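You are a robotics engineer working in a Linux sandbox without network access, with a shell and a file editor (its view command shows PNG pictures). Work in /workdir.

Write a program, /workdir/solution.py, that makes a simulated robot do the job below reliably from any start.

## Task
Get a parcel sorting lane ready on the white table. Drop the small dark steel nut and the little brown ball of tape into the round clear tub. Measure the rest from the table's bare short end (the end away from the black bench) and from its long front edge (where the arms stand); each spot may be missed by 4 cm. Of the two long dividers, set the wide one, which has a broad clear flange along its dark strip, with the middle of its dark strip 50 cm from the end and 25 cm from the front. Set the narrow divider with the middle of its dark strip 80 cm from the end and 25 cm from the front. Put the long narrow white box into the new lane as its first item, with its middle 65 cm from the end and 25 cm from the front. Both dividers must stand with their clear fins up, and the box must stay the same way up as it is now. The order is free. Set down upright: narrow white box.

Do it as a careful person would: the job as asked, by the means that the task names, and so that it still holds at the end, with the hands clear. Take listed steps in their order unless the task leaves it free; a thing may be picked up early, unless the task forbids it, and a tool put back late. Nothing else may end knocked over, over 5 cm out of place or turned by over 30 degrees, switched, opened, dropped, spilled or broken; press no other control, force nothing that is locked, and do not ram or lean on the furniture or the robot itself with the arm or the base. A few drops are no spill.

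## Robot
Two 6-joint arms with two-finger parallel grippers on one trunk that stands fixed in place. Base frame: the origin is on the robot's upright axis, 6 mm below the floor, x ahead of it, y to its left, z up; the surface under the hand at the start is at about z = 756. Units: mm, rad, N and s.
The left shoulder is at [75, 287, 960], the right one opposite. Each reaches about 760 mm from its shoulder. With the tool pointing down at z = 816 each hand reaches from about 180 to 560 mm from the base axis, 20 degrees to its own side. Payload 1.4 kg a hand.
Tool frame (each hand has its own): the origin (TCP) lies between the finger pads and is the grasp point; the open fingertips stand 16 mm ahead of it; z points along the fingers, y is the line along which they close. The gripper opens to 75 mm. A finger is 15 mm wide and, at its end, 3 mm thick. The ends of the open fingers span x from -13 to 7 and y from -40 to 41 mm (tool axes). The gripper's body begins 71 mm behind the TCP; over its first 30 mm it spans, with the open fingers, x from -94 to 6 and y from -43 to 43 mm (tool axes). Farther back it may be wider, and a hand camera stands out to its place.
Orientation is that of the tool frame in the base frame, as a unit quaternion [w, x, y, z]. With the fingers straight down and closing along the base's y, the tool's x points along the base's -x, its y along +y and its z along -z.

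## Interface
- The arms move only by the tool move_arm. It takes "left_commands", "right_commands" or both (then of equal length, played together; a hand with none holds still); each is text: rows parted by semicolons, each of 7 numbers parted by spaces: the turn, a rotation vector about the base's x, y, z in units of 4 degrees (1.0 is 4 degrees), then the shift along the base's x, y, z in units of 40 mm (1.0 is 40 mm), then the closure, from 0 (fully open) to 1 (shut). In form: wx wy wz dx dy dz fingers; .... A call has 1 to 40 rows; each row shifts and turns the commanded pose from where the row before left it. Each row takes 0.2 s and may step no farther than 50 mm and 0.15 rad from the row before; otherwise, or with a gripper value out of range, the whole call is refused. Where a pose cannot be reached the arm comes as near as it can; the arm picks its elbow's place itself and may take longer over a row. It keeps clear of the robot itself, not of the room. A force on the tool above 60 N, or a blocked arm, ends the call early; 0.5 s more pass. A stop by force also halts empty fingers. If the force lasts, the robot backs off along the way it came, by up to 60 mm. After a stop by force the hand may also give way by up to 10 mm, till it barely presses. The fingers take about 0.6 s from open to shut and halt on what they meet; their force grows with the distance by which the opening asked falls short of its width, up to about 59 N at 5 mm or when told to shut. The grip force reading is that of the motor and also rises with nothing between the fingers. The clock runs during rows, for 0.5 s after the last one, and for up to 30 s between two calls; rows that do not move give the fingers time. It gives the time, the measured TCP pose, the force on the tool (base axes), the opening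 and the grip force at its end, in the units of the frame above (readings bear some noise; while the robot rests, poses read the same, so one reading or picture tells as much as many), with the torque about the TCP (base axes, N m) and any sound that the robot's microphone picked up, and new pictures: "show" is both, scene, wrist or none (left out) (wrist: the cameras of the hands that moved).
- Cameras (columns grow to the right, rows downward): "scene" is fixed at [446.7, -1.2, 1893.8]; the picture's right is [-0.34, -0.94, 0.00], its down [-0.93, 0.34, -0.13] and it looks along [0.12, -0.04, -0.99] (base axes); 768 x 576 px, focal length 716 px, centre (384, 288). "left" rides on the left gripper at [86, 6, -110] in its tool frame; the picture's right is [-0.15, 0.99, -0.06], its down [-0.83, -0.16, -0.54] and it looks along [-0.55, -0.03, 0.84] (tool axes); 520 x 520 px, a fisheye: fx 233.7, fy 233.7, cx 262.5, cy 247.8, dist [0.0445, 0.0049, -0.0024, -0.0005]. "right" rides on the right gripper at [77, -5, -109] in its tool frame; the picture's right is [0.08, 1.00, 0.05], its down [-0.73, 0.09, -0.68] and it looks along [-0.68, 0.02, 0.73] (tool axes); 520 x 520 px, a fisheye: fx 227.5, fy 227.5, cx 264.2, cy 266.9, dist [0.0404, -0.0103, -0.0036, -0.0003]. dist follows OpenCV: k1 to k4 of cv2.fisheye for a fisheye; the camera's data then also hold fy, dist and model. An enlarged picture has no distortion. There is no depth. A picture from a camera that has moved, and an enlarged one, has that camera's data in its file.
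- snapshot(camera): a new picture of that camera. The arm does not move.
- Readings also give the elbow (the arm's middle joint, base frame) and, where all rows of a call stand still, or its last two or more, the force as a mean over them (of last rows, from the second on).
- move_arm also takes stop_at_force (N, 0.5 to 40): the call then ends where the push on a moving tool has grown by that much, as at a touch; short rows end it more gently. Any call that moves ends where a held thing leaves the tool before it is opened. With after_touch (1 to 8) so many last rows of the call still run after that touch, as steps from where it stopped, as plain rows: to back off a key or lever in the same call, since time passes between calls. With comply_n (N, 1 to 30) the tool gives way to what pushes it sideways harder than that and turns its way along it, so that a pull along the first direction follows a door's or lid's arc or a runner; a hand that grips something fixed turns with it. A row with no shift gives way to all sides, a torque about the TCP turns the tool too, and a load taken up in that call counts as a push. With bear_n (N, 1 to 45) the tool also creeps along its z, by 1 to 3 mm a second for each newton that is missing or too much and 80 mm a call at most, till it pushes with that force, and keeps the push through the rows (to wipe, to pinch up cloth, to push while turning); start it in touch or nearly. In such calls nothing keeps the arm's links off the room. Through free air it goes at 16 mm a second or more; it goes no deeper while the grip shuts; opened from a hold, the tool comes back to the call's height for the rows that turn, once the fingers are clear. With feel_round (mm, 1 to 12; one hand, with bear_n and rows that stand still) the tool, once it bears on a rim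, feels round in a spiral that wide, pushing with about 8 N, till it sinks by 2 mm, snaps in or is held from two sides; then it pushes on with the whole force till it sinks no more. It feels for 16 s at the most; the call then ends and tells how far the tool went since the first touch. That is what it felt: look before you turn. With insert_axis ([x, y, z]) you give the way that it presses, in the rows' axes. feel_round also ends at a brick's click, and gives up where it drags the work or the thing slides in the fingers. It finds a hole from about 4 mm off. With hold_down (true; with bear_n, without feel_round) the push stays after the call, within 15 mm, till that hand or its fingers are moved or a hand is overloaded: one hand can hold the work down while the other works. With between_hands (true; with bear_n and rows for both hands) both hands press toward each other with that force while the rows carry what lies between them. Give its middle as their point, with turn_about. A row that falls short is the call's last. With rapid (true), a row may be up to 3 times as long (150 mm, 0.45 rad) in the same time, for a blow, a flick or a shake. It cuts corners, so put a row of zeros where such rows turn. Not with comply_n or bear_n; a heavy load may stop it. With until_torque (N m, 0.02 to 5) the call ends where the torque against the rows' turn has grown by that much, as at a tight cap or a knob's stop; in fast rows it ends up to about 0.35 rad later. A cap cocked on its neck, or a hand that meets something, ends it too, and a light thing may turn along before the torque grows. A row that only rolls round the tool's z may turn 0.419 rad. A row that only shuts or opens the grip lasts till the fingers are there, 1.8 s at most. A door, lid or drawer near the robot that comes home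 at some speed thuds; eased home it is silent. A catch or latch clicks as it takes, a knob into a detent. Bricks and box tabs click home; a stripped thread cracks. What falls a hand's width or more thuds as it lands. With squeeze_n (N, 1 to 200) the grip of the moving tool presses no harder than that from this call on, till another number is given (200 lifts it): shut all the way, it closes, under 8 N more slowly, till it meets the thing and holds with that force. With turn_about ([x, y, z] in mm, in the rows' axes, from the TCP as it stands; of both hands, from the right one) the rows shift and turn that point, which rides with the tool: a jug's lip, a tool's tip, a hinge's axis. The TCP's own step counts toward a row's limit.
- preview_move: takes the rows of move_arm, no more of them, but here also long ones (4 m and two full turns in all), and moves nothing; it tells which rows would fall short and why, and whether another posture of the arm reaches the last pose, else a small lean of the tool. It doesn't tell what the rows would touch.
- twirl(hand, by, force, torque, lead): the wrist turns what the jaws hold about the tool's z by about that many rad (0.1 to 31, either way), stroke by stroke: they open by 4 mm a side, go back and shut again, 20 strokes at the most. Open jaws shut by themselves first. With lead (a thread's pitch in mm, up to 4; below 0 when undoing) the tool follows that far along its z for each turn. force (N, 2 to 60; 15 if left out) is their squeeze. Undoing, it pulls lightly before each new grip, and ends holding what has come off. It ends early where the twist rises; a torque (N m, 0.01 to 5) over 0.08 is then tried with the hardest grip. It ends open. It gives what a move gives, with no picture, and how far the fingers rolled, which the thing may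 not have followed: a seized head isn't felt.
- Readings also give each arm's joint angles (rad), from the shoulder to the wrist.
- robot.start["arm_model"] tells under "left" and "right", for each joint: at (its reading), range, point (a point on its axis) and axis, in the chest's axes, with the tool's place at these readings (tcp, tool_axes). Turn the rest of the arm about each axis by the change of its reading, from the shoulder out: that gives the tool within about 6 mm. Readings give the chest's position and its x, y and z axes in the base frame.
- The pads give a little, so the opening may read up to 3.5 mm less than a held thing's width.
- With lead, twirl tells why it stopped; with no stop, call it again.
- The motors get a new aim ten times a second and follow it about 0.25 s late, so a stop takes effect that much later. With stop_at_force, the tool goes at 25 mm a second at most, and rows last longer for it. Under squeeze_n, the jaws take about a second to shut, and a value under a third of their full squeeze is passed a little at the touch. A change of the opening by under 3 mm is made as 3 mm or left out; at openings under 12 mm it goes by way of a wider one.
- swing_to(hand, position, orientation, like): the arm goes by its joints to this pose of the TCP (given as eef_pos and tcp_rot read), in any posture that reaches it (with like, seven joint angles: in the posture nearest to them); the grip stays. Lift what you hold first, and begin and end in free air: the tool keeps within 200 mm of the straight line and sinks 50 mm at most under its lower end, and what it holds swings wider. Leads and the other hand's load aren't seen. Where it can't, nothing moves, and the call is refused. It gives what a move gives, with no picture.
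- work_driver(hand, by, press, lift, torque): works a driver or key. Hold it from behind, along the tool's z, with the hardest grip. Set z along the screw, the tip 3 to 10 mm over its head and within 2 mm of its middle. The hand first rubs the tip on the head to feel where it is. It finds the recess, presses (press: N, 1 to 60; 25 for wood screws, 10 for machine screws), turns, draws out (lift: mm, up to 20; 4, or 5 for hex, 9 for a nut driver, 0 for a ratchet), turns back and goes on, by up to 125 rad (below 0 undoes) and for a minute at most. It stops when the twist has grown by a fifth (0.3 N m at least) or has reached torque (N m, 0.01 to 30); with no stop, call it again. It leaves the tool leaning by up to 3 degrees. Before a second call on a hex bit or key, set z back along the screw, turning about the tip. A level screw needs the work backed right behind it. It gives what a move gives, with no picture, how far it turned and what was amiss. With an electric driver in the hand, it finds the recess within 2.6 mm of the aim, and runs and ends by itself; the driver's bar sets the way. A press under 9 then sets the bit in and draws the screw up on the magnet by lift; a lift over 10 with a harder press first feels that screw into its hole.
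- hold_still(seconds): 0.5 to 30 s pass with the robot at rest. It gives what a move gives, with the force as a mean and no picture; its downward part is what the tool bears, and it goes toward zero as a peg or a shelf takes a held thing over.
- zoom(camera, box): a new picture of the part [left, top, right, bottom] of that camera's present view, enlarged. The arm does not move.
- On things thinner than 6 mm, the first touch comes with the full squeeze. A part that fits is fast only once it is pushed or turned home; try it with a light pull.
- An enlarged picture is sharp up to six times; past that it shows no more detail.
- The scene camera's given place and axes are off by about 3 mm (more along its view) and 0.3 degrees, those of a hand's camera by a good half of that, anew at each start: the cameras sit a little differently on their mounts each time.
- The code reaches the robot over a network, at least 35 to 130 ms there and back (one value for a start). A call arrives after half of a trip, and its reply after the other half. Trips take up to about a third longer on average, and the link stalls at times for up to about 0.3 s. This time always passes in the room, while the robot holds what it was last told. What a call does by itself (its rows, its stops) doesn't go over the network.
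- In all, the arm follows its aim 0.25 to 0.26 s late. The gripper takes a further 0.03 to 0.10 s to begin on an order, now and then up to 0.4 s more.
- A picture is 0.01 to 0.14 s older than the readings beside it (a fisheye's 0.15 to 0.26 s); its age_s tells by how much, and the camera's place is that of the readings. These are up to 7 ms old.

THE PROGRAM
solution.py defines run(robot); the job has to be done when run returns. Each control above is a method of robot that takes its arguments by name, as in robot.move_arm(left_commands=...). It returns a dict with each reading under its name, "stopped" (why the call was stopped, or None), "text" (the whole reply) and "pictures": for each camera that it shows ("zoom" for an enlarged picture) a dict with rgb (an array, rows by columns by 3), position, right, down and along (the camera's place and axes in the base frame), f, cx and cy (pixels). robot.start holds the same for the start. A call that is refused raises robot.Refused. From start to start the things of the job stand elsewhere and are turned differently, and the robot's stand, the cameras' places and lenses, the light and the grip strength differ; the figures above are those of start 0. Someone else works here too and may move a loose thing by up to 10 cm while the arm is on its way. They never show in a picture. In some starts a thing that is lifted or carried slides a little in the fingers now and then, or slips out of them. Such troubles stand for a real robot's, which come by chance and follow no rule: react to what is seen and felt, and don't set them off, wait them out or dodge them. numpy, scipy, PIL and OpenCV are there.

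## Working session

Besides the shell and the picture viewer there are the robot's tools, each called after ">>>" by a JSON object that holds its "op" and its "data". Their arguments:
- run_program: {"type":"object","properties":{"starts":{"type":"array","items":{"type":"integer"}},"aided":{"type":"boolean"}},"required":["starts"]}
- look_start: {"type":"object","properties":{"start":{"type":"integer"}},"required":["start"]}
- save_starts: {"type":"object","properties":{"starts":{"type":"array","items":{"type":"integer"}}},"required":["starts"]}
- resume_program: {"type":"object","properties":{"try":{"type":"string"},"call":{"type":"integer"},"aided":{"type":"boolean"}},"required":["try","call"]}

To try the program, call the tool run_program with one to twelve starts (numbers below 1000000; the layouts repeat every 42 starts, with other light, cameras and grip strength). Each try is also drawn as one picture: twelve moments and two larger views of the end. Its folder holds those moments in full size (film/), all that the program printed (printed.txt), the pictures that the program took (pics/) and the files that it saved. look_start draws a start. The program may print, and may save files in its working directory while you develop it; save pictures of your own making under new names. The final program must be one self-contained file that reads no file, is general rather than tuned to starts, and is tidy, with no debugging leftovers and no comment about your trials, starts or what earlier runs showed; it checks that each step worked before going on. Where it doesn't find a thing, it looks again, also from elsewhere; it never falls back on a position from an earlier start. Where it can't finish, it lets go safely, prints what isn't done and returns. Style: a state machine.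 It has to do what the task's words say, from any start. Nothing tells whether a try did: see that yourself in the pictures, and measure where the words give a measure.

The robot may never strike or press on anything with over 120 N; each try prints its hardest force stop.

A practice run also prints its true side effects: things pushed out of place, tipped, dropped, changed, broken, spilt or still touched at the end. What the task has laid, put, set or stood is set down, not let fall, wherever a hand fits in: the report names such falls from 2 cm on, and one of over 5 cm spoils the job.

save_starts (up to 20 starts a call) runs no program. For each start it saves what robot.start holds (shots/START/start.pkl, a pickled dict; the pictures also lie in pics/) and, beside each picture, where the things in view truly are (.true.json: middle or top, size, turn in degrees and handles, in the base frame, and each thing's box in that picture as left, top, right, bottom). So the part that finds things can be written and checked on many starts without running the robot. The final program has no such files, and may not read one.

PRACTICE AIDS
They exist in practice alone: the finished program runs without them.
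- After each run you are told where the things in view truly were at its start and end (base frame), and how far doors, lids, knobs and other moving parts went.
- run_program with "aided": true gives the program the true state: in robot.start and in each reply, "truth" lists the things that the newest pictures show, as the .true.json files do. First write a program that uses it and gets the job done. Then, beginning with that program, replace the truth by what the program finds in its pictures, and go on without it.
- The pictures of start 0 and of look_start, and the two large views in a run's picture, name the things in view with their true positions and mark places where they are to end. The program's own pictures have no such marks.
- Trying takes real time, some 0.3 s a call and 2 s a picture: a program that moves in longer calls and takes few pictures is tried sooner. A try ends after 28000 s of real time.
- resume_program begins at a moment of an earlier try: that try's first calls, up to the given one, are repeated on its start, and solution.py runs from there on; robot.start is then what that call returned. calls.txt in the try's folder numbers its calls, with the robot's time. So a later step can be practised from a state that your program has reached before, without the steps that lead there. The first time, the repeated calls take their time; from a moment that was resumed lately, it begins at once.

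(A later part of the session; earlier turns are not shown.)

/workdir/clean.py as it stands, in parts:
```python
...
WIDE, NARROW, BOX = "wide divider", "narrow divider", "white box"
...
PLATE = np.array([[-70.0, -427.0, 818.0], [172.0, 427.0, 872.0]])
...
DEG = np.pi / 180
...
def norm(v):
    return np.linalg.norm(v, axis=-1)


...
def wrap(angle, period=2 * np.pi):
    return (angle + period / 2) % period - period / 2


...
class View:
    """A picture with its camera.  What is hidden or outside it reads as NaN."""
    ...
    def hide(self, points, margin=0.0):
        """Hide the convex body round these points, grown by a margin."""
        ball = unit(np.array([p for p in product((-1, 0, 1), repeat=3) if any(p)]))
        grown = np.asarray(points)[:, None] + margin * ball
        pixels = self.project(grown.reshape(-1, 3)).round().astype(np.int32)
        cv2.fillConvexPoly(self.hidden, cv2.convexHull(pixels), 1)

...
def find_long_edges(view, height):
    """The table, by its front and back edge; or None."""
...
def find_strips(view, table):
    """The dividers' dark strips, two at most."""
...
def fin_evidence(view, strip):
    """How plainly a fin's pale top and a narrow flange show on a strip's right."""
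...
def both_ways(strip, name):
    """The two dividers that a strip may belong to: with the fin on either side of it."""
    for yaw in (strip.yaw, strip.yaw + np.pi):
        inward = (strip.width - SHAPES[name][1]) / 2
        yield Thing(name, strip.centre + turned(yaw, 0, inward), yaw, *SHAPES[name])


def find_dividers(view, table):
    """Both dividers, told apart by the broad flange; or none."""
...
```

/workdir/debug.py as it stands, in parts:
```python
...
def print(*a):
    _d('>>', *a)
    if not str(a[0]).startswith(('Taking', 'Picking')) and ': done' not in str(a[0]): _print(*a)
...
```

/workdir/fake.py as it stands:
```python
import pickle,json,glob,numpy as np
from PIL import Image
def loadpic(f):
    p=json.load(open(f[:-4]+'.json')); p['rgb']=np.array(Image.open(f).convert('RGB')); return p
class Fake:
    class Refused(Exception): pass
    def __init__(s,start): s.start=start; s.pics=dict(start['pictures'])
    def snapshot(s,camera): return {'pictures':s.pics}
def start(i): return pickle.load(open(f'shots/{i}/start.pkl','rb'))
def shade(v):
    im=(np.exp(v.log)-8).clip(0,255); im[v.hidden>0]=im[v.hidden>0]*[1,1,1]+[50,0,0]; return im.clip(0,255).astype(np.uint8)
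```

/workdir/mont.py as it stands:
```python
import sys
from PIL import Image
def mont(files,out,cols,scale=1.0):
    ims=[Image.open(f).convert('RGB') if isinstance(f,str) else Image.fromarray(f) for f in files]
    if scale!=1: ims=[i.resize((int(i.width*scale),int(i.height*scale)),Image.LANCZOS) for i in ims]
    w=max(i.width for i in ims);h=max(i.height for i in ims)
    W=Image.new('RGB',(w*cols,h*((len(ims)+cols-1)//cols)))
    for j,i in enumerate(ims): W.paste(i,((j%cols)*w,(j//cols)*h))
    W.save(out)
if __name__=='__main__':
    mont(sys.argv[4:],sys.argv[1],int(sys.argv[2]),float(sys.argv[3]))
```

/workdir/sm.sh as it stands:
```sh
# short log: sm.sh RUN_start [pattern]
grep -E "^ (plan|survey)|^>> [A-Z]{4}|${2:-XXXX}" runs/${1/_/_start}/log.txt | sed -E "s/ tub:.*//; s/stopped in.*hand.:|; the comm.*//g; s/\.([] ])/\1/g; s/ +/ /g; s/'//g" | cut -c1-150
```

View /workdir/view/a.png

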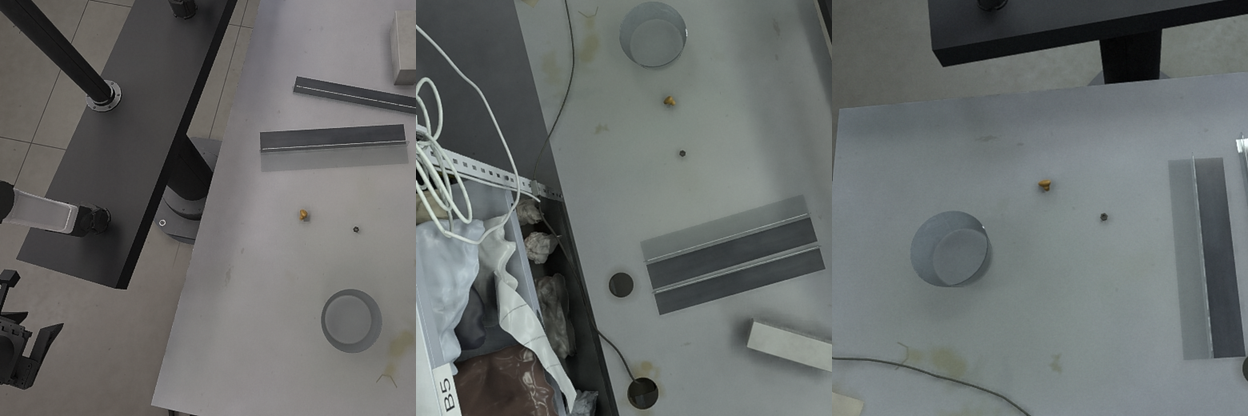

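>>> {"op": "run_program", "data": {"starts": [222,223,224,225,226,227,228,229,230,231,232,233]}}

```text
start 222: the program ran to its end; ended at 359 s after 216 calls; force stops 0; side effects: none; picture: runs/023_start222/film.png
truly, at the start (base frame, mm): clear tub middle [571.0, -377.0, 793.0], turned 101.0 degrees; tape wad middle [392.0, -138.0, 763.0], turned 107.0 degrees; wide lane divider middle [576.0, -21.0, 777.0], turned -86.0 degrees; third lane top [471.0, -226.0, 754.0], turned -96.0 degrees; narrow white box middle [641.0, 318.0, 796.0], turned 59.0 degrees; second lane edge top [416.0, -80.0, 754.0], turned -96.0 degrees; lane divider middle [556.0, 165.0, 777.0], turned -96.0 degrees; second lane top [540.0, 48.0, 754.0], turned -96.0 degrees
truly, at the end (base frame, mm): steel nut middle [575.0, -364.0, 761.0], turned -137.0 degrees; clear tub middle [571.0, -377.0, 793.0], turned 101.0 degrees; tape wad middle [576.0, -399.0, 766.0], turned -37.0 degrees; wide lane divider middle [416.0, -212.0, 777.0], turned -96.0 degrees; third lane top [471.0, -226.0, 754.0], turned -96.0 degrees; narrow white box middle [441.0, -55.0, 796.0], turned 84.0 degrees; second lane edge top [416.0, -80.0, 754.0], turned -96.0 degrees; lane divider middle [451.0, 99.0, 777.0], turned -96.0 degrees; second lane top [540.0, 48.0, 754.0], turned -96.0 degrees
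PINCH: the hand's camera does not see the steel nut
wide [516. 248.]0 narro[805. 250.]-0 white[648. 256.]180 tub[340. 421.]6 tub:['ball of tape', 'steel nut'] [2, 1, 1, 1, 1] cpu 28

start 223: the program ran to its end; ended at 334 s after 205 calls; force stops 0; side effects: none; picture: runs/023_start223/film.png
truly, at the start (base frame, mm): steel nut middle [389.0, -172.0, 761.0], turned 40.0 degrees; clear tub middle [535.0, -248.0, 793.0], turned -133.0 degrees; tape wad middle [324.0, -213.0, 767.0], turned -35.0 degrees; wide lane divider middle [416.0, 106.0, 781.0], turned 93.0 degrees; third lane top [550.0, -167.0, 758.0], turned -89.0 degrees; narrow white box middle [512.0, 366.0, 800.0], turned 62.0 degrees; second lane edge top [477.0, -28.0, 758.0], turned -89.0 degrees; lane divider middle [434.0, 229.0, 781.0], turned -89.0 degrees; second lane top [583.0, 114.0, 758.0], turned -89.0 degrees
truly, at the end (base frame, mm): clear tub middle [535.0, -248.0, 793.0], turned -133.0 degrees; tape wad middle [536.0, -249.0, 778.0], turned -48.0 degrees; wide lane divider middle [492.0, -112.0, 781.0], turned 92.0 degrees; third lane top [550.0, -167.0, 758.0], turned -89.0 degrees; narrow white box middle [496.0, -11.0, 800.0], turned 92.0 degrees; lane divider middle [483.0, 145.0, 781.0], turned -89.0 degrees; second lane top [583.0, 114.0, 758.0], turned -89.0 degrees
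Looking for the table's bare end
wide [513. 248.]-180 narro[803. 248.]-0 white[642. 255.]-179 tub[403. 290.]-1 tub:['ball of tape', 'steel nut'] [1, 1, 1, 2, 1] cpu 30

start 224: the program ran to its end; ended at 292 s after 172 calls; force stops 0; side effects: none; picture: runs/023_start224/film.png
truly, at the start (base frame, mm): steel nut middle [530.0, -250.0, 760.0], turned -76.0 degrees; clear tub middle [517.0, -391.0, 797.0], turned -142.0 degrees; tape wad middle [382.0, -95.0, 766.0], turned -122.0 degrees; wide lane divider middle [575.0, 54.0, 780.0], turned -90.0 degrees; third lane top [486.0, -209.0, 757.0], turned -92.0 degrees; narrow white box middle [552.0, 343.0, 797.0], turned -25.0 degrees; second lane edge top [421.0, -66.0, 757.0], turned -92.0 degrees; lane divider middle [538.0, 188.0, 780.0], turned -92.0 degrees; second lane top [536.0, 70.0, 757.0], turned -92.0 degrees
truly, at the end (base frame, mm): clear tub middle [517.0, -391.0, 797.0], turned -142.0 degrees; tape wad middle [517.0, -393.0, 777.0], turned -162.0 degrees; wide lane divider middle [435.0, -202.0, 780.0], turned -92.0 degrees; third lane top [486.0, -209.0, 757.0], turned -92.0 degrees; narrow white box middle [441.0, -35.0, 797.0], turned -92.0 degrees; second lane edge top [421.0, -66.0, 757.0], turned -92.0 degrees; lane divider middle [443.0, 113.0, 780.0], turned -92.0 degrees; second lane top [536.0, 70.0, 757.0], turned -92.0 degrees
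wide [506. 252.]0 narro[796. 248.]0 white[644. 249.]0 tub[292. 341.]2 tub:['ball of tape', 'steel nut'] [1, 1, 1, 1, 1] cpu 26

start 225: the program ran to its end; ended at 788 s after 461 calls; force stops 0; side effects: none; picture: runs/023_start225/film.png
truly, at the start (base frame, mm): steel nut middle [238.0, -255.0, 745.0], turned 31.0 degrees; clear tub middle [399.0, -453.0, 777.0], turned 180.0 degrees; tape wad middle [233.0, -88.0, 751.0], turned -115.0 degrees; wide lane divider middle [402.0, 49.0, 765.0], turned -96.0 degrees; third lane top [475.0, -267.0, 742.0], turned -97.0 degrees; narrow white box middle [462.0, 286.0, 784.0], turned -146.0 degrees; second lane edge top [422.0, -120.0, 742.0], turned -97.0 degrees; lane divider middle [413.0, 141.0, 765.0], turned -97.0 degrees; second lane top [548.0, 6.0, 742.0], turned -97.0 degrees
truly, at the end (base frame, mm): steel nut middle [395.0, -474.0, 749.0], turned 68.0 degrees; clear tub middle [399.0, -453.0, 777.0], turned 180.0 degrees; tape wad middle [402.0, -434.0, 755.0], turned 63.0 degrees; wide lane divider middle [426.0, -265.0, 765.0], turned -97.0 degrees; third lane top [475.0, -267.0, 742.0], turned -97.0 degrees; narrow white box middle [449.0, -98.0, 784.0], turned -97.0 degrees; second lane edge top [422.0, -120.0, 742.0], turned -97.0 degrees; lane divider middle [412.0, 141.0, 765.0], turned -97.0 degrees; second lane top [548.0, 6.0, 742.0], turned -97.0 degrees
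Looking for the ball of tape
GRASP: the narrow divider is not where it was
GRASP: the narrow divider is not where it was
GRASP: the narrow divider is not where it was
GRASP: the fingers, 0.0 mm apart, do not hold the narrow divider
GRASP: the fingers, 0.0 mm apart, do not hold the narrow divider
GRASP: the narrow divider is not where it was
GRASP: the hand's camera does not see the narrow divider
GRASP: the hand's camera does not see the narrow divider
CARRY: the left arm was stopped in row 5 (left hand): the held thing left the tool; the commanded pose is now the measured one
GRASP: the fingers, 0.0 mm apart, do not hold the narrow divider
GRASP: the fingers, 0.0 mm apart, do not hold the narrow divider
GRASP: the fingers, 0.0 mm apart, do not hold the narrow divider
GRASP: the fingers, 0.0 mm apart, do not hold the narrow divider
GRASP: the fingers, 0.0 mm apart, do not hold the narrow divider
GRASP: the fingers, 0.0 mm apart, do not hold the narrow divider
GRASP: the fingers, 0.0 mm apart, do not hold the narrow divider
GRASP: the fingers, 0.0 mm apart, do not hold the narrow divider
GRASP: the fingers, 0.0 mm apart, do not hold the narrow divider
GRASP: the fingers, 0.0 mm apart, do not hold the narrow divider
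narrow divider: NOT DONE, 94 mm from its spot
wide [499. 255.]-0 narro[874. 192.]179 white[640. 258.]180 tub[285. 253.]7 tub:['ball of tape', 'steel nut'] [1, 1, 3, 8, 10] cpu 86

start 226: the program ran to its end; ended at 331 s after 203 calls; force stops 0; side effects: none; picture: runs/023_start226/film.png
truly, at the start (base frame, mm): clear tub middle [596.0, -492.0, 784.0], turned -121.0 degrees; tape wad middle [463.0, -207.0, 757.0], turned 71.0 degrees; wide lane divider middle [661.0, 40.0, 771.0], turned -94.0 degrees; third lane top [536.0, -257.0, 747.0], turned -94.0 degrees; narrow white box middle [654.0, 302.0, 790.0], turned 137.0 degrees; second lane edge top [477.0, -112.0, 747.0], turned -94.0 degrees; lane divider middle [668.0, 132.0, 771.0], turned -95.0 degrees; second lane top [598.0, 19.0, 747.0], turned -94.0 degrees
truly, at the end (base frame, mm): steel nut middle [610.0, -493.0, 754.0], turned 45.0 degrees; clear tub middle [596.0, -492.0, 784.0], turned -121.0 degrees; tape wad middle [570.0, -494.0, 761.0], turned 2.0 degrees; wide lane divider middle [483.0, -255.0, 771.0], turned -95.0 degrees; third lane top [536.0, -257.0, 747.0], turned -94.0 degrees; narrow white box middle [501.0, -81.0, 790.0], turned 84.0 degrees; second lane edge top [477.0, -112.0, 747.0], turned -94.0 degrees; lane divider middle [511.0, 66.0, 771.0], turned -95.0 degrees; second lane top [598.0, 19.0, 747.0], turned -94.0 degrees
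wide [501. 250.]-0 narro[798. 253.]-0 white[649. 254.]-1 tub[250. 380.]4 tub:['ball of tape', 'steel nut'] [1, 1, 2, 1, 1] cpu 28

start 227: the program ran to its end; ended at 359 s after 214 calls; force stops 0; side effects: none; picture: runs/023_start227/film.png
truly, at the start (base frame, mm): steel nut middle [521.0, -221.0, 756.0], turned 14.0 degrees; clear tub middle [499.0, -465.0, 793.0], turned -178.0 degrees; tape wad middle [331.0, -374.0, 762.0], turned 52.0 degrees; wide lane divider middle [415.0, -36.0, 776.0], turned -103.0 degrees; third lane top [528.0, -288.0, 753.0], turned -92.0 degrees; narrow white box middle [588.0, 233.0, 796.0], turned 83.0 degrees; second lane edge top [463.0, -146.0, 753.0], turned -92.0 degrees; lane divider middle [414.0, 114.0, 776.0], turned -92.0 degrees; second lane top [577.0, -10.0, 753.0], turned -92.0 degrees
truly, at the end (base frame, mm): steel nut middle [503.0, -467.0, 760.0], turned -21.0 degrees; clear tub middle [499.0, -465.0, 793.0], turned -178.0 degrees; tape wad middle [515.0, -498.0, 767.0], turned 121.0 degrees; wide lane divider middle [461.0, -297.0, 776.0], turned -92.0 degrees; third lane top [528.0, -288.0, 753.0], turned -92.0 degrees; narrow white box middle [473.0, -135.0, 796.0], turned 89.0 degrees; lane divider middle [482.0, 27.0, 776.0], turned -92.0 degrees; second lane top [577.0, -10.0, 753.0], turned -92.0 degrees
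Looking for the table's bare end
wide [502. 238.]0 narro[803. 248.]0 white[638. 251.]-179 tub[305. 281.]2 tub:['ball of tape', 'steel nut'] [1, 1, 1, 2, 1] cpu 30

start 228: the program ran to its end; ended at 338 s after 199 calls; force stops 0; side effects: none; picture: runs/023_start228/film.png
truly, at the start (base frame, mm): steel nut middle [594.0, -161.0, 754.0], turned -151.0 degrees; clear tub middle [633.0, -398.0, 788.0], turned -63.0 degrees; tape wad middle [356.0, -197.0, 760.0], turned -125.0 degrees; wide lane divider middle [432.0, 51.0, 774.0], turned -108.0 degrees; third lane top [535.0, -167.0, 751.0], turned -86.0 degrees; narrow white box middle [462.0, 402.0, 791.0], turned 59.0 degrees; second lane edge top [456.0, -32.0, 751.0], turned -86.0 degrees; lane divider middle [427.0, 254.0, 774.0], turned -86.0 degrees; second lane top [556.0, 115.0, 751.0], turned -86.0 degrees
truly, at the end (base frame, mm): steel nut middle [635.0, -398.0, 758.0], turned -176.0 degrees; clear tub middle [633.0, -398.0, 788.0], turned -63.0 degrees; tape wad middle [668.0, -400.0, 764.0], turned 177.0 degrees; wide lane divider middle [482.0, -165.0, 774.0], turned -87.0 degrees; third lane top [535.0, -167.0, 751.0], turned -86.0 degrees; narrow white box middle [472.0, 14.0, 791.0], turned 94.0 degrees; second lane edge top [456.0, -32.0, 751.0], turned -86.0 degrees; lane divider middle [463.0, 157.0, 774.0], turned -86.0 degrees; second lane top [556.0, 115.0, 751.0], turned -86.0 degrees
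wide [506. 249.]-0 narro[802. 252.]-0 white[658. 250.]180 tub[240. 383.]-4 tub:['ball of tape', 'steel nut'] [1, 1, 1, 2, 1] cpu 30

start 229: the program ran to its end; ended at 446 s after 273 calls; force stops 0; side effects: none; picture: runs/023_start229/film.png
truly, at the start (base frame, mm): steel nut middle [593.0, -262.0, 756.0], turned -75.0 degrees; clear tub middle [712.0, -288.0, 787.0], turned -84.0 degrees; tape wad middle [532.0, -156.0, 762.0], turned -158.0 degrees; wide lane divider middle [582.0, 167.0, 776.0], turned -83.0 degrees; third lane top [522.0, -148.0, 752.0], turned -84.0 degrees; narrow white box middle [578.0, 428.0, 792.0], turned 5.0 degrees; second lane edge top [437.0, -16.0, 752.0], turned -84.0 degrees; lane divider middle [572.0, 258.0, 776.0], turned -84.0 degrees; second lane top [531.0, 135.0, 752.0], turned -84.0 degrees
truly, at the end (base frame, mm): steel nut middle [689.0, -287.0, 759.0], turned -65.0 degrees; clear tub middle [712.0, -288.0, 787.0], turned -84.0 degrees; tape wad middle [720.0, -293.0, 766.0], turned 31.0 degrees; wide lane divider middle [467.0, -152.0, 776.0], turned -84.0 degrees; third lane top [522.0, -148.0, 752.0], turned -84.0 degrees; narrow white box middle [452.0, 27.0, 792.0], turned 96.0 degrees; second lane edge top [437.0, -16.0, 752.0], turned -84.0 degrees; lane divider middle [435.0, 163.0, 776.0], turned -83.0 degrees; second lane top [531.0, 135.0, 752.0], turned -84.0 degrees
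GRASP: the hand's camera does not see the wide divider
GRASP: the hand's camera does not see the wide divider
wide [507. 249.]-0 narro[800. 252.]0 white[659. 256.]179 tub[319. 480.]-7 tub:['ball of tape', 'steel nut'] [1, 1, 4, 1, 2] cpu 33

start 230: the program ran to its end; ended at 455 s after 275 calls; force stops 0; side effects: none; picture: runs/023_start230/film.png
truly, at the start (base frame, mm): steel nut middle [612.0, -215.0, 751.0], turned -172.0 degrees; clear tub middle [656.0, -346.0, 786.0], turned 172.0 degrees; tape wad middle [569.0, -150.0, 757.0], turned -167.0 degrees; wide lane divider middle [605.0, 108.0, 771.0], turned -83.0 degrees; third lane top [532.0, -159.0, 747.0], turned -86.0 degrees; narrow white box middle [636.0, 405.0, 790.0], turned -130.0 degrees; second lane edge top [453.0, -24.0, 747.0], turned -86.0 degrees; lane divider middle [586.0, 243.0, 771.0], turned -86.0 degrees; second lane top [553.0, 123.0, 747.0], turned -86.0 degrees
truly, at the end (base frame, mm): steel nut middle [659.0, -370.0, 755.0], turned -143.0 degrees; clear tub middle [656.0, -346.0, 786.0], turned 172.0 degrees; tape wad middle [706.0, -340.0, 757.0], turned -82.0 degrees; wide lane divider middle [491.0, -169.0, 771.0], turned -86.0 degrees; third lane top [532.0, -159.0, 747.0], turned -86.0 degrees; narrow white box middle [470.0, 5.0, 790.0], turned -87.0 degrees; second lane edge top [453.0, -24.0, 747.0], turned -86.0 degrees; lane divider middle [459.0, 154.0, 771.0], turned -86.0 degrees; second lane top [553.0, 123.0, 747.0], turned -86.0 degrees
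Looking for the table's bare end
PINCH: the hand's camera does not see the steel nut
PINCH: the right arm was stopped in row 4 (right hand): the held thing left the tool; the commanded pose is now the measured one
wide [501. 261.]0 narro[801. 251.]-0 tub[286. 414.]-4 white[649. 250.]-0 tub:['ball of tape', 'steel nut'] [2, 2, 1, 2, 2] cpu 35

start 231: the program ran to its end; ended at 351 s after 205 calls; force stops 0; side effects: none; picture: runs/023_start231/film.png
truly, at the start (base frame, mm): steel nut middle [520.0, -195.0, 744.0], turned 165.0 degrees; clear tub middle [553.0, -423.0, 779.0], turned 166.0 degrees; tape wad middle [452.0, -280.0, 751.0], turned 122.0 degrees; wide lane divider middle [562.0, 79.0, 764.0], turned -92.0 degrees; third lane top [461.0, -223.0, 741.0], turned -92.0 degrees; narrow white box middle [596.0, 303.0, 786.0], turned 116.0 degrees; second lane edge top [396.0, -80.0, 741.0], turned -92.0 degrees; lane divider middle [566.0, 171.0, 764.0], turned -93.0 degrees; second lane top [512.0, 55.0, 741.0], turned -92.0 degrees
truly, at the end (base frame, mm): steel nut middle [586.0, -428.0, 751.0], turned 134.0 degrees; clear tub middle [553.0, -423.0, 779.0], turned 166.0 degrees; tape wad middle [576.0, -434.0, 753.0], turned 85.0 degrees; wide lane divider middle [407.0, -227.0, 764.0], turned -93.0 degrees; third lane top [461.0, -223.0, 741.0], turned -92.0 degrees; narrow white box middle [421.0, -45.0, 786.0], turned 87.0 degrees; second lane edge top [396.0, -80.0, 741.0], turned -92.0 degrees; lane divider middle [421.0, 97.0, 764.0], turned -92.0 degrees; second lane top [512.0, 55.0, 741.0], turned -92.0 degrees
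wide [499. 251.]-0 narro[800. 251.]-0 white[655. 256.]-1 tub[280. 406.]2 tub:['ball of tape', 'steel nut'] [1, 1, 2, 1, 1] cpu 28

start 232: the program ran to its end; ended at 332 s after 203 calls; force stops 0; side effects: none; picture: runs/023_start232/film.png
truly, at the start (base frame, mm): steel nut middle [503.0, -194.0, 752.0], turned 22.0 degrees; clear tub middle [542.0, -491.0, 787.0], turned -54.0 degrees; tape wad middle [364.0, -299.0, 759.0], turned -141.0 degrees; wide lane divider middle [503.0, 28.0, 772.0], turned -98.0 degrees; third lane top [450.0, -245.0, 749.0], turned -93.0 degrees; narrow white box middle [603.0, 305.0, 791.0], turned 79.0 degrees; second lane edge top [388.0, -101.0, 749.0], turned -93.0 degrees; lane divider middle [557.0, 148.0, 772.0], turned -93.0 degrees; second lane top [505.0, 33.0, 749.0], turned -93.0 degrees
truly, at the end (base frame, mm): steel nut middle [537.0, -490.0, 756.0], turned -23.0 degrees; clear tub middle [542.0, -491.0, 787.0], turned -54.0 degrees; tape wad middle [557.0, -491.0, 762.0], turned -174.0 degrees; wide lane divider middle [397.0, -243.0, 772.0], turned -93.0 degrees; third lane top [450.0, -245.0, 749.0], turned -93.0 degrees; narrow white box middle [402.0, -68.0, 791.0], turned 87.0 degrees; lane divider middle [416.0, 84.0, 772.0], turned -93.0 degrees; second lane top [505.0, 33.0, 749.0], turned -93.0 degrees
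wide [503. 249.]0 narro[806. 251.]-0 white[651. 251.]180 tub[236. 408.]3 tub:['ball of tape', 'steel nut'] [1, 1, 1, 2, 1] cpu 28

start 233: the program ran to its end; ended at 404 s after 245 calls; force stops 0; side effects: none; picture: runs/023_start233/film.png
truly, at the start (base frame, mm): steel nut middle [646.0, -81.0, 748.0], turned 155.0 degrees; clear tub middle [613.0, -270.0, 780.0], turned -49.0 degrees; tape wad middle [324.0, -31.0, 754.0], turned 176.0 degrees; wide lane divider middle [418.0, 125.0, 768.0], turned -98.0 degrees; third lane top [573.0, -178.0, 744.0], turned -86.0 degrees; narrow white box middle [443.0, 404.0, 788.0], turned 132.0 degrees; second lane edge top [494.0, -43.0, 744.0], turned -86.0 degrees; lane divider middle [463.0, 272.0, 768.0], turned -86.0 degrees; second lane top [594.0, 104.0, 744.0], turned -86.0 degrees
truly, at the end (base frame, mm): steel nut middle [607.0, -278.0, 751.0], turned 141.0 degrees; clear tub middle [613.0, -270.0, 780.0], turned -49.0 degrees; tape wad middle [648.0, -256.0, 756.0], turned 91.0 degrees; wide lane divider middle [530.0, -126.0, 768.0], turned 93.0 degrees; third lane top [573.0, -178.0, 744.0], turned -86.0 degrees; narrow white box middle [520.0, -10.0, 788.0], turned 94.0 degrees; lane divider middle [500.0, 144.0, 768.0], turned -86.0 degrees; second lane top [594.0, 104.0, 744.0], turned -86.0 degrees
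wide [503. 263.]180 narro[804. 251.]-0 white[646. 260.]-0 tub[383. 333.]-4 tub:['ball of tape', 'steel nut'] [1, 1, 2, 2, 1] cpu 30
```

```bash
cd /workdir && bash sm.sh 023_225 "again|close|calib|table" | head -48
```

```text
 calib left [-1.7 -1.2 -1.9 3.1 -6.3 7 ] (60, 88) [v0]
 calib left [-3.7 2.2 -2.5 0.4 8.1 -0.1] (53, 77) [v1]
 calib left [-2.4 -1 -1.6 -2.7 -4.9 3.9] (52, 65) [v2]
 calib right [-0.4 0.5 -1.5 -1.8 3.2 3.9] (63, 63) [v3]
 calib right [-0.1 0.4 -1.8 -0.3 2.8 8.4] (72, 82) [v4]
 calib right [ 0.1 0.5 -1.5 -0.1 5.9 8.9] (61, 79) [v5]
 table [ 112.1 -702.7 743.8] -6.56 699 True
 again narrow divider [ 1.6 10.1 0 ] [41/63] [v6]
 survey 50.5 wide [809 192]0 narro[884 193]180 white[1023 226]131 tub[285 253]7 steel[459 67]7
 close tub (([ 1.3, -2.2, -6.8]), (0.0), (153.6)) [44/50, 44/50, 43/50] [v9]
 survey 117.8 wide [809 191]0 narro[884 193]180 white[1023 226]131 tub[285 253]7 ball [627 48]7
 close tub (([ 1.4, -2.2, -7.1]), (0.0), (153.3)) [43/49, 44/49, 44/48] [v12]
 survey 163.9 wide [809 191]0 narro[884 193]180 white[1023 226]131 tub[285 253]7
 plan wide divider right turn 0 back 0 lean 0 roll 0 n 21 to [500 250] lift 22.0 22.0
 close wide divider (([0.3, 1.3, 3 ]), (0.3), (60.0)) [31/31, 31/31, 31/31] [v13]
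 close wide divider (([-0.1, -0.9, 2 ]), (0.0), (60.0)) [24/24, 24/24, 24/24] [v14]
 again narrow divider None [20/37] [v15]
>> GRASP: the narrow divider is not where it was
 survey 193.4 wide [809 190]0 narro[884 193]180 white[1023 226]131 tub[285 253]7
 plan wide divider right turn 0 back 0 lean 15 roll 0 n 21 to [500 250] lift 22.0 22.0
 again narrow divider None [15/31] [v16]
>> GRASP: the narrow divider is not where it was
 survey 205.9 wide [809 190]0 narro[884 193]180 white[1023 226]131 tub[285 253]7
 plan wide divider right turn 0 back 0 lean 28 roll 0 n 21 to [500 250] lift 22.0 22.0
 again narrow divider [-1.3 -9.5 0 ] [32/38] [v17]
 close wide divider (([0.4, 0.8, 0.3]), (0.2), (59.9)) [28/33, 28/33, 28/33] [v18]
 close wide divider (([ 0.5, 0.7, -2 ]), (-0.3), (59.9)) [31/33, 27/32, 28/33] [v19]
 again narrow divider [-1.2 -8.4 0 ] [28/31] [v20]
 survey 254.7 wide [499 255]-0 narro[884 193]180 white[1023 226]131 tub[285 253]7
 plan narrow divider left turn 3 back 40 lean 28 roll 0 n 14 to [875 390] lift 22.0 22.0
 again narrow divider [-11 1.5 0 ] [32/54] [v21]
 close narrow divider (([-1.2, -9.5, -5.4]), (-0.5), (52.0)) [32/36, 32/36, 32/36] [v22]
 close narrow divider (([-0 , -1.5, -0.6]), (-0.1), (52.0)) [30/34, 30/34, 30/34] [v23]
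 again narrow divider None [18/33] [v24]
>> GRASP: the narrow divider is not where it was
 survey 282.4 wide [499 255]-0 narro[884 193]180 white[1023 226]131 tub[285 253]7
 plan narrow divider left turn 3 back 40 lean 15 roll 0 n 14 to [875 390] lift 22.0 22.0
 close narrow divider (([ -1.3, -10.8, -3.7]), (-0.6), (52.0)) [30/33, 30/33, 29/33] [v25]
 close narrow divider (([0.2, 0.1, 0.5]), (-0.1), (52.0)) [29/33, 29/33, 29/33] [v26]
 again narrow divider [-20.6 2.7 0 ] [22/38] [v27]
>> GRASP: the fingers, 0.0 mm apart, do not hold the narrow divider
 survey 312.1 wide [499 255]-0 narro[884 192]180 white[1023 226]131 tub[285 253]7
 plan narrow divider left turn 3 back 40 lean 28 roll 0 n 14 to [875 390] lift 22.0 22.0
 again narrow divider [-16 2.1 0 ] [30/53] [v28]
 close narrow divider (([-1.2, -9.7, -5.3]), (-0.5), (52.0)) [32/36, 32/36, 32/36] [v29]
 close narrow divider (([ 0 , -1.1, -0.4]), (-0.1), (52.0)) [30/34, 30/34, 30/34] [v30]
 again narrow divider [-15.9 1.8 0 ] [20/33] [v31]
>> GRASP: the fingers, 0.0 mm apart, do not hold the narrow divider
```

View /workdir/runs/023_start225/pics/005_scene.png

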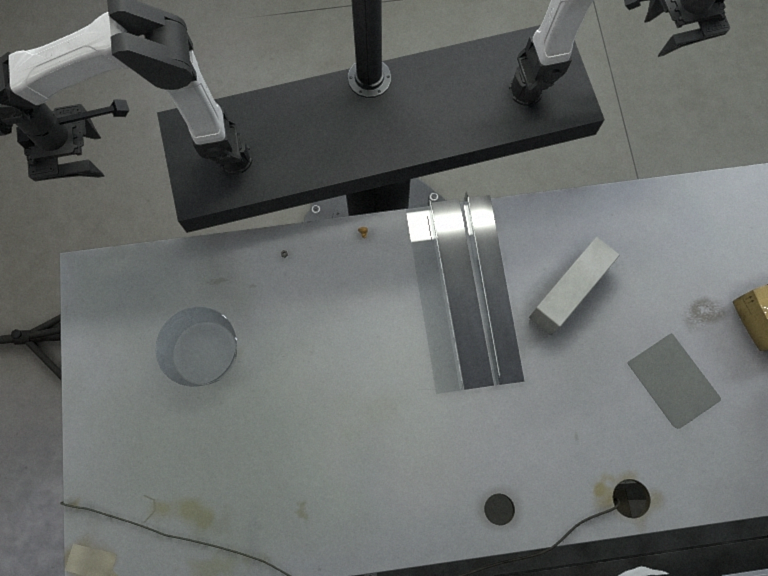

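```bash
cd /workdir && cat > t25.py <<'E'
import sys,glob,os
from multiprocessing import Pool
from clean import *
from fake import loadpic
np.set_printoptions(suppress=True,linewidth=200,precision=2)
def one(d):
    fs=sorted(glob.glob(d+'/pics/*_scene.png'))
    if len(fs)<3: return None
    v=View(loadpic(fs[2])); v.hide(list(product(*PLATE.T)),6); v.hide([[0,0,0],[0,0,1700]],55)
    t=find_long_edges(v,750.)
    if t is None: return d,None
    ds=find_dividers(v,t)
    if not ds: return d,None
    st=min(find_strips(v,t),key=lambda s:norm(s.centre-ds[1].centre))
    ways=sorted(both_ways(st,NARROW),key=lambda n:abs(wrap(n.yaw-t.yaw)))
    return d,(round(st.width,1),[round(fin_evidence(v,w),2) for w in ways],round(wrap(ds[1].yaw-t.yaw)/DEG),round(wrap(ds[0].yaw-t.yaw)/DEG))
if __name__=='__main__':
    ds={}
    for d in sorted(glob.glob('runs/0[12]*_start*')):
        if int(d[5:8])>=12: ds[d.split('start')[1]]=d
    R=[r for r in Pool(8).map(one,list(ds.values())) if r]
    print(len(R))
    print([(d[14:],r) for d,r in R if r is None or r[1][1]>0.05 or abs(r[2])>20])
    print('right way',np.percentile([r[1][0] for d,r in R if r],[0,5,10,25,50,75]))
    print('wrong way',np.percentile([r[1][1] for d,r in R if r],[25,50,75,90,95,100]))
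    print('width',np.percentile([r[0] for d,r in R if r],[0,5,25,50,75,95,100]))
E
nproc; time python t25.py
```

```text
2
79
[('15', (np.float64(49.7), [np.float64(0.33), np.float64(0.08)], 0, 1)), ('225', (np.float64(54.4), [np.float64(0.58), np.float64(0.25)], 179, 1))]
right way [0.18 0.2  0.27 0.32 0.52 0.73]
wrong way [0.01 0.02 0.03 0.04 0.05 0.25]
width [43.2  46.31 49.25 50.2  50.65 51.21 58.9 ]
real	5m20.912s
user	10m20.218s
sys	0m4.927s
```

```bash
cd /workdir && bash sm.sh 023_229 "again|close wide|calib" | head -24; bash sm.sh 023_222 "spot" | head -6;  bash sm.sh 023_230 "spot|fingers 0" | head -18
```

```text
 calib left [ 1.6 -1.4 -2.1 -11.2 2 -0.3] (76, 90) [v0]
 calib left [ 1.5 -1.3 -1.9 -12.9 1.5 2.5] (75, 84) [v1]
 calib left [ 1.6 -1.3 -1.8 -12.7 0.3 2.1] (79, 80) [v2]
 calib right [ 7.6 -0.7 -0.8 -5.9 -11.6 2.5] (44, 49) [v3]
 calib right [ 6.2 -0.9 -1 -10.8 -7 0.3] (52, 57) [v4]
 calib right [ 5.5 -0.9 -1.2 -5.4 0.3 -0.6] (65, 68) [v5]
 survey 49.2 wide [812 399]0 narro[880 399]-0 white[1042 425]88 tub[319 480]-7 ball [471 317]-7 steel[356 364]-7
 survey 101.4 wide [812 399]0 narro[880 399]-0 white[1042 425]88 tub[319 480]-7 ball [471 317]-7
 survey 142.2 wide [812 399]0 narro[880 399]-0 white[1042 425]88 tub[319 480]-7
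 plan wide divider right turn 0 back 120 lean 28 roll 0 n 22 to [500 250] lift 22.0 22.0
 close wide divider (([-3.3, 26.2, -2 ]), (0.3), (60.0)) [22/43, 22/43, 22/43] [v13]
 close wide divider None [15/46, 15/46, 14/45] [v14]
>> GRASP: the hands camera does not see the wide divider
 survey 166.8 wide [812 399]0 narro[880 399]-0 white[1042 425]88 tub[319 480]-7
 plan wide divider right turn 0 back 120 lean 28 roll 0 n 22 to [500 250] lift 22.0 22.0
 close wide divider (([-3.3, 26.4, -3.4]), (-0.0), (60.0)) [23/43, 23/43, 23/43] [v15]
 close wide divider None [12/43, 13/44, 14/43] [v16]
>> GRASP: the hands camera does not see the wide divider
 survey 190.1 wide [812 399]0 narro[880 399]-0 white[1042 425]88 tub[319 480]-7
 plan wide divider left turn 0 back 40 lean 15 roll 0 n 14 to [619.8 254.7] lift 22.0 22.0
 close wide divider (([-0.2, 1.8, 1 ]), (0.0), (60.0)) [29/29, 29/29, 28/29] [v17]
 close wide divider (([-0 , -0 , 0.6]), (0.0), (60.0)) [28/28, 28/28, 28/28] [v18]
 survey 241.2 wide [621 255]1 narro[881 399]0 white[1042 425]88 tub[319 480]-7
 plan wide divider right turn 0 back 0 lean 0 roll 0 n 10 to [500 250] lift 22.0 22.0
 survey 50.0 wide [723 383]10 narro[882 347]-0 white[1040 415]156 tub[340 421]6 ball [559 219]6 steel[550 398]6
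 spot steel nut [-1.3 3.8 0 ] [v6]
 spot steel nut [6.3 2.4 0 ] [v7]
 spot steel nut [7.7 4 0 ] [v8]
 spot steel nut [6.3 2.4 0 ] [v9]
 spot steel nut None [v10]
 survey 48.4 wide [ 86 392]3 narro[198 384]-0 white[352 443]136 tub[-399 414]-4 ball [-193 341]-4 steel[-264 380]-4
 spot steel nut [0 0 0] [v6]
 spot steel nut None [v7]
>> PINCH: the hands camera does not see the steel nut
 survey 84.5 wide [770 392]3 narro[882 384]-0 white[1036 443]136 tub[286 414]-4 ball [491 341]-4 steel[395 334]-4
 spot steel nut [ 0.4 -2.3 0 ] [v8]
 spot steel nut [-0.2 1.3 0 ] [v9]
 fingers 0 -> 15.0 17.5 [ 570.6 -249.7 762.8]
 survey 130.4 wide [770 392]3 narro[882 384]-0 white[1036 443]136 tub[286 414]-4 ball [491 341]-4
 spot ball of tape [-2.8 0.1 0 ] [v11]
 spot ball of tape [0.9 2.4 0 ] [v12]
 fingers 0 -> 23.9 9.5 [ 567 -154.1 764.4]
>> PINCH: the right arm was the held thing left the tool
 fingers 0 -> 0.2 0.1 [ 554.5 -158.9 798.3]
 survey 164.5 wide [770 392]3 narro[882 384]-0 white[1036 443]136 tub[286 414]-4 ball [486 337]-4
 spot ball of tape [0.4 3.3 0 ] [v13]
 spot ball of tape [-1 2.8 0 ] [v14]
 fingers 0 -> 18.4 11.1 [ 566.1 -159.5 763.7]
```

```bash
cd /workdir && python vw.py 023_229:13,14 023_222:7,9,10 023_230:7; sed -n '/spot steel/,/PINCH/p' runs/023_start222/log.txt | head -40 | sed -E "s/ +/ /g" | cut -c1-120 | grep -v nudge
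```

```text
 spot steel nut [-1.3 3.8 0. ] [v6]
 follow r 1 [ 565.8 -170.7 796.6] err [-3. -3.2 -4.1] [-0.5 0.5 -0.1] w 42.0 F [-5. -0.9 1.5] 
 follow r 1 [ 565.8 -170.7 796.6] err [ 2.2 -1.3 -0.2] [-0.2 -0.3 0.1] w 42.0 F [-5.3 -2.4 -0.4] 
 follow r 1 [ 565.8 -170.7 774.6] err [2. 0.8 4.9] [ 0. -0.4 0.1] w 42.0 F [5.4 0.4 0.3] 
 follow r 1 [ 565.8 -170.7 766.6] err [ 1.6 -0.3 5.5] [ 0.1 -0.5 -0. ] w 42.0 F [-1.4 -0.1 4.1] 
 spot steel nut [6.3 2.4 0. ] [v7]
 follow r 1 [ 565.8 -170.7 796.6] err [ -1.8 -1.3 -10.6] [-0.2 0.6 0.1] w 42.0 F [-5.7 -2.6 0.6] 
 follow r 1 [ 565.8 -170.7 796.6] err [-1.8 -0.3 -6.9] [-0.3 0.7 0.2] w 42.0 F [ 4.8 1.5 -0.6] 
 follow r 1 [ 565.8 -170.7 796.6] err [-2.9 -0.5 -5.8] [-0.3 0.8 0.2] w 42.0 F [-1.2 -2.6 -2.2] 
 follow r 1 [ 565.8 -170.7 774.6] err [ 3.4 1.6 10.3] [ 0.4 -1.1 -0.3] w 42.0 F [ 3.7 -0.1 0.9] 
 follow r 1 [ 565.8 -170.7 766.6] err [2.1 1.6 8.6] [ 0.6 -0.9 -0. ] w 42.0 F [0.4 0.1 2.6] 
 spot steel nut [7.7 4. 0. ] [v8]
 follow r 1 [ 565.8 -170.7 796.6] err [-1. -0.9 -4.5] [-0.2 0.2 0.1] w 42.0 F [6.3 1.5 1.1] 
 follow r 1 [ 565.8 -170.7 774.6] err [ 1.2 -0.4 5. ] [-0.1 0. -0. ] w 42.0 F [ 0.3 -0.1 1.6] 
 follow r 1 [ 565.8 -170.7 766.6] err [0.8 0.1 1.5] [-0.1 -0.3 0.1] w 42.0 F [9. 1.7 4.6] 
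 spot steel nut [6.3 2.4 0. ] [v9]
 follow r 1 [ 565.8 -170.7 796.6] err [-2.2 -1.1 -5.5] [0.1 0.1 0.1] w 42.0 F [-6.7 -3.1 0.2] 
 follow r 1 [ 565.8 -170.7 796.6] err [-0. -0.1 0.4] [0.1 0.1 0.1] w 42.0 F [-6.8 -2.8 0.5] 
 follow r 1 [ 565.8 -170.7 774.6] err [1.9 1.4 4.7] [ 0.1 -0.1 0.1] w 42.0 F [-0.1 -1. 1.7] 
 follow r 1 [ 565.8 -170.7 766.6] err [-0.5 0.6 1. ] [ 0.1 -0. 0.1] w 42.0 F [4.6 2. 4.2] 
 spot steel nut None [v10]
>> PINCH: the hand's camera does not see the steel nut
 spot steel nut [-8.4 2.5 0. ] [v11]
 follow r 1 [ 489. -124.6 797.4] err [ 1.2 -2.1 0.7] [-0.1 0.2 0.1] w 42.0 F [2. 0.3 0.8] 
```

View /workdir/view/a.png

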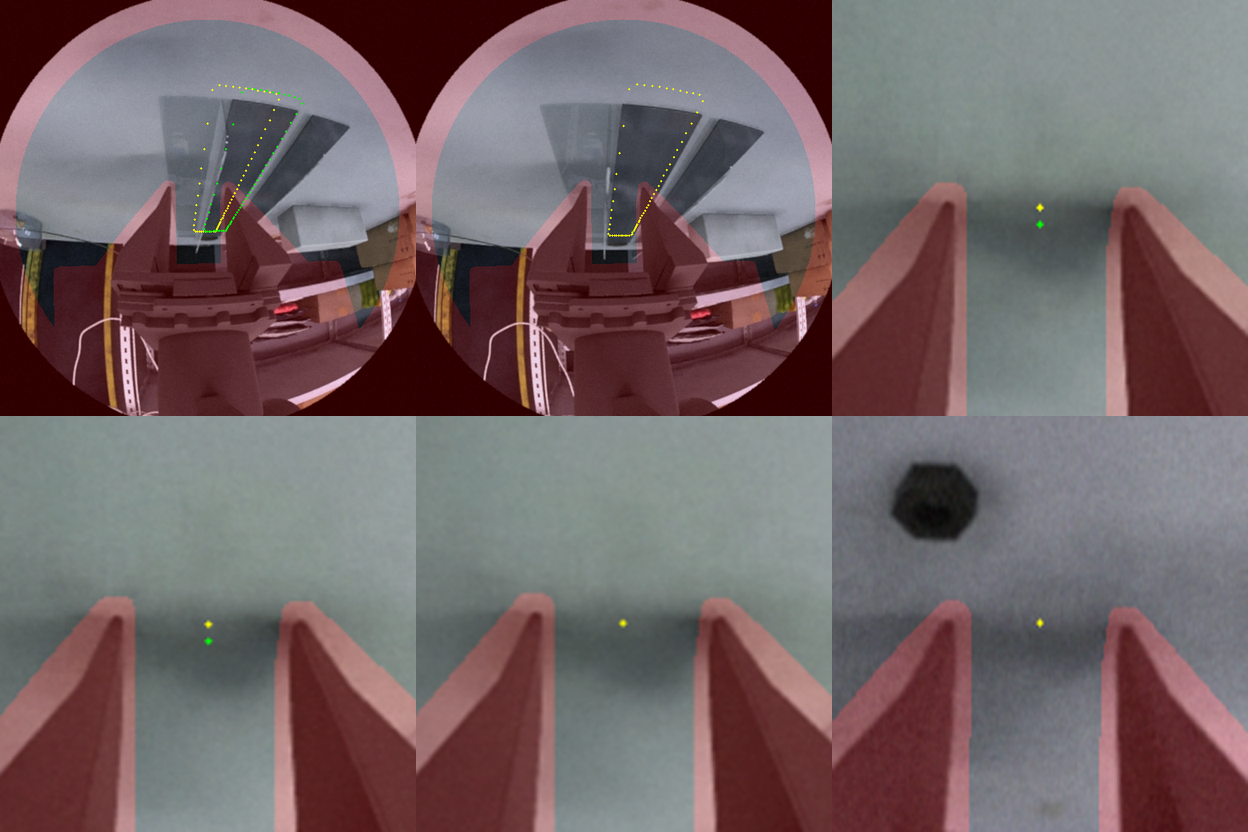

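```bash
cd /workdir && grep -E "spot|close tub| table|camshift right" runs/023_start229/log.txt | head -12 | cut -c1-110; sed -n '/plan wide/,/GRASP/p' runs/023_start229/log.txt | head -10 | sed -E "s/ +/ /g" | cut -c1-130; python vw.py 023_229:3,4,5
```

```text
  camshift right [([ 0.6, -1.4,  0.4]), ([ 0.4, -1.4,  0.3])] ['24/24']
  camshift right [([ 0.6, -1.2,  0.4]), ([ 0.2, -1.2,  0.1])] ['24/24']
  camshift right [([ 0.6, -0.9,  0.4]), ([ 0.4, -0.9,  0.3])] ['24/24']
 table [ 265.2 -658.   748.8] 6.65 703 True
  spot steel nut [18.7 -6.7  0. ] [v6]
  spot steel nut [-12.1   2.2   0. ] [v7]
  spot steel nut [-1.8  1.2  0. ] [v8]
  close tub (([17.7, -1.2,  4.2]), (0.0), (149.6)) ['38/60', '35/60', '8/49'] [v9]
  spot ball of tape [9.1 6.1 0. ] [v10]
  spot ball of tape [-3.2  0.7  0. ] [v11]
  close tub (([16. , -2.3,  6.3]), (0.0), (148.6)) ['44/53', '34/53', '43/53'] [v12]
>> wide divider: done, 7 mm from its spot
 plan wide divider right turn 0 back 120 lean 28 roll 0 n 22 to [500. 250.] lift 22.0 22.0
>> Taking the wide divider with the right hand.
 follow r 8 [423.8 138.3 938.8] err [4. 7.4 6. ] [ 1.2 -0.4 0.4] w 44.3 F [-3.9 -6.8 -2.8] 
 follow r 1 [423.8 138.3 835.8] err [-3.2 -1.2 0.5] [-0. 0.1 -0.2] w 44.3 F [ 0.4 -0.2 1.8] 
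 close wide divider (([-3.3, 26.2, -2. ]), (0.3), (60.0)) ['22/43', '22/43', '22/43'] [v13]
 follow r 1 [431. 138.4 822.8] err [ 3.9 -3.9 -2.6] [-0.1 -0.3 -0.2] w 44.3 F [0.9 0.7 0.6] 
 follow r 1 [431. 138.4 822.8] err [-1.9 0.7 -1.3] [-0.1 -0.2 0. ] w 44.3 F [ -7.1 -10.2 0.6] 
 close wide divider None ['15/46', '15/46', '14/45'] [v14]
>> GRASP: the hand's camera does not see the wide divider
 plan wide divider right turn 0 back 120 lean 28 roll 0 n 22 to [500. 250.] lift 22.0 22.0
```

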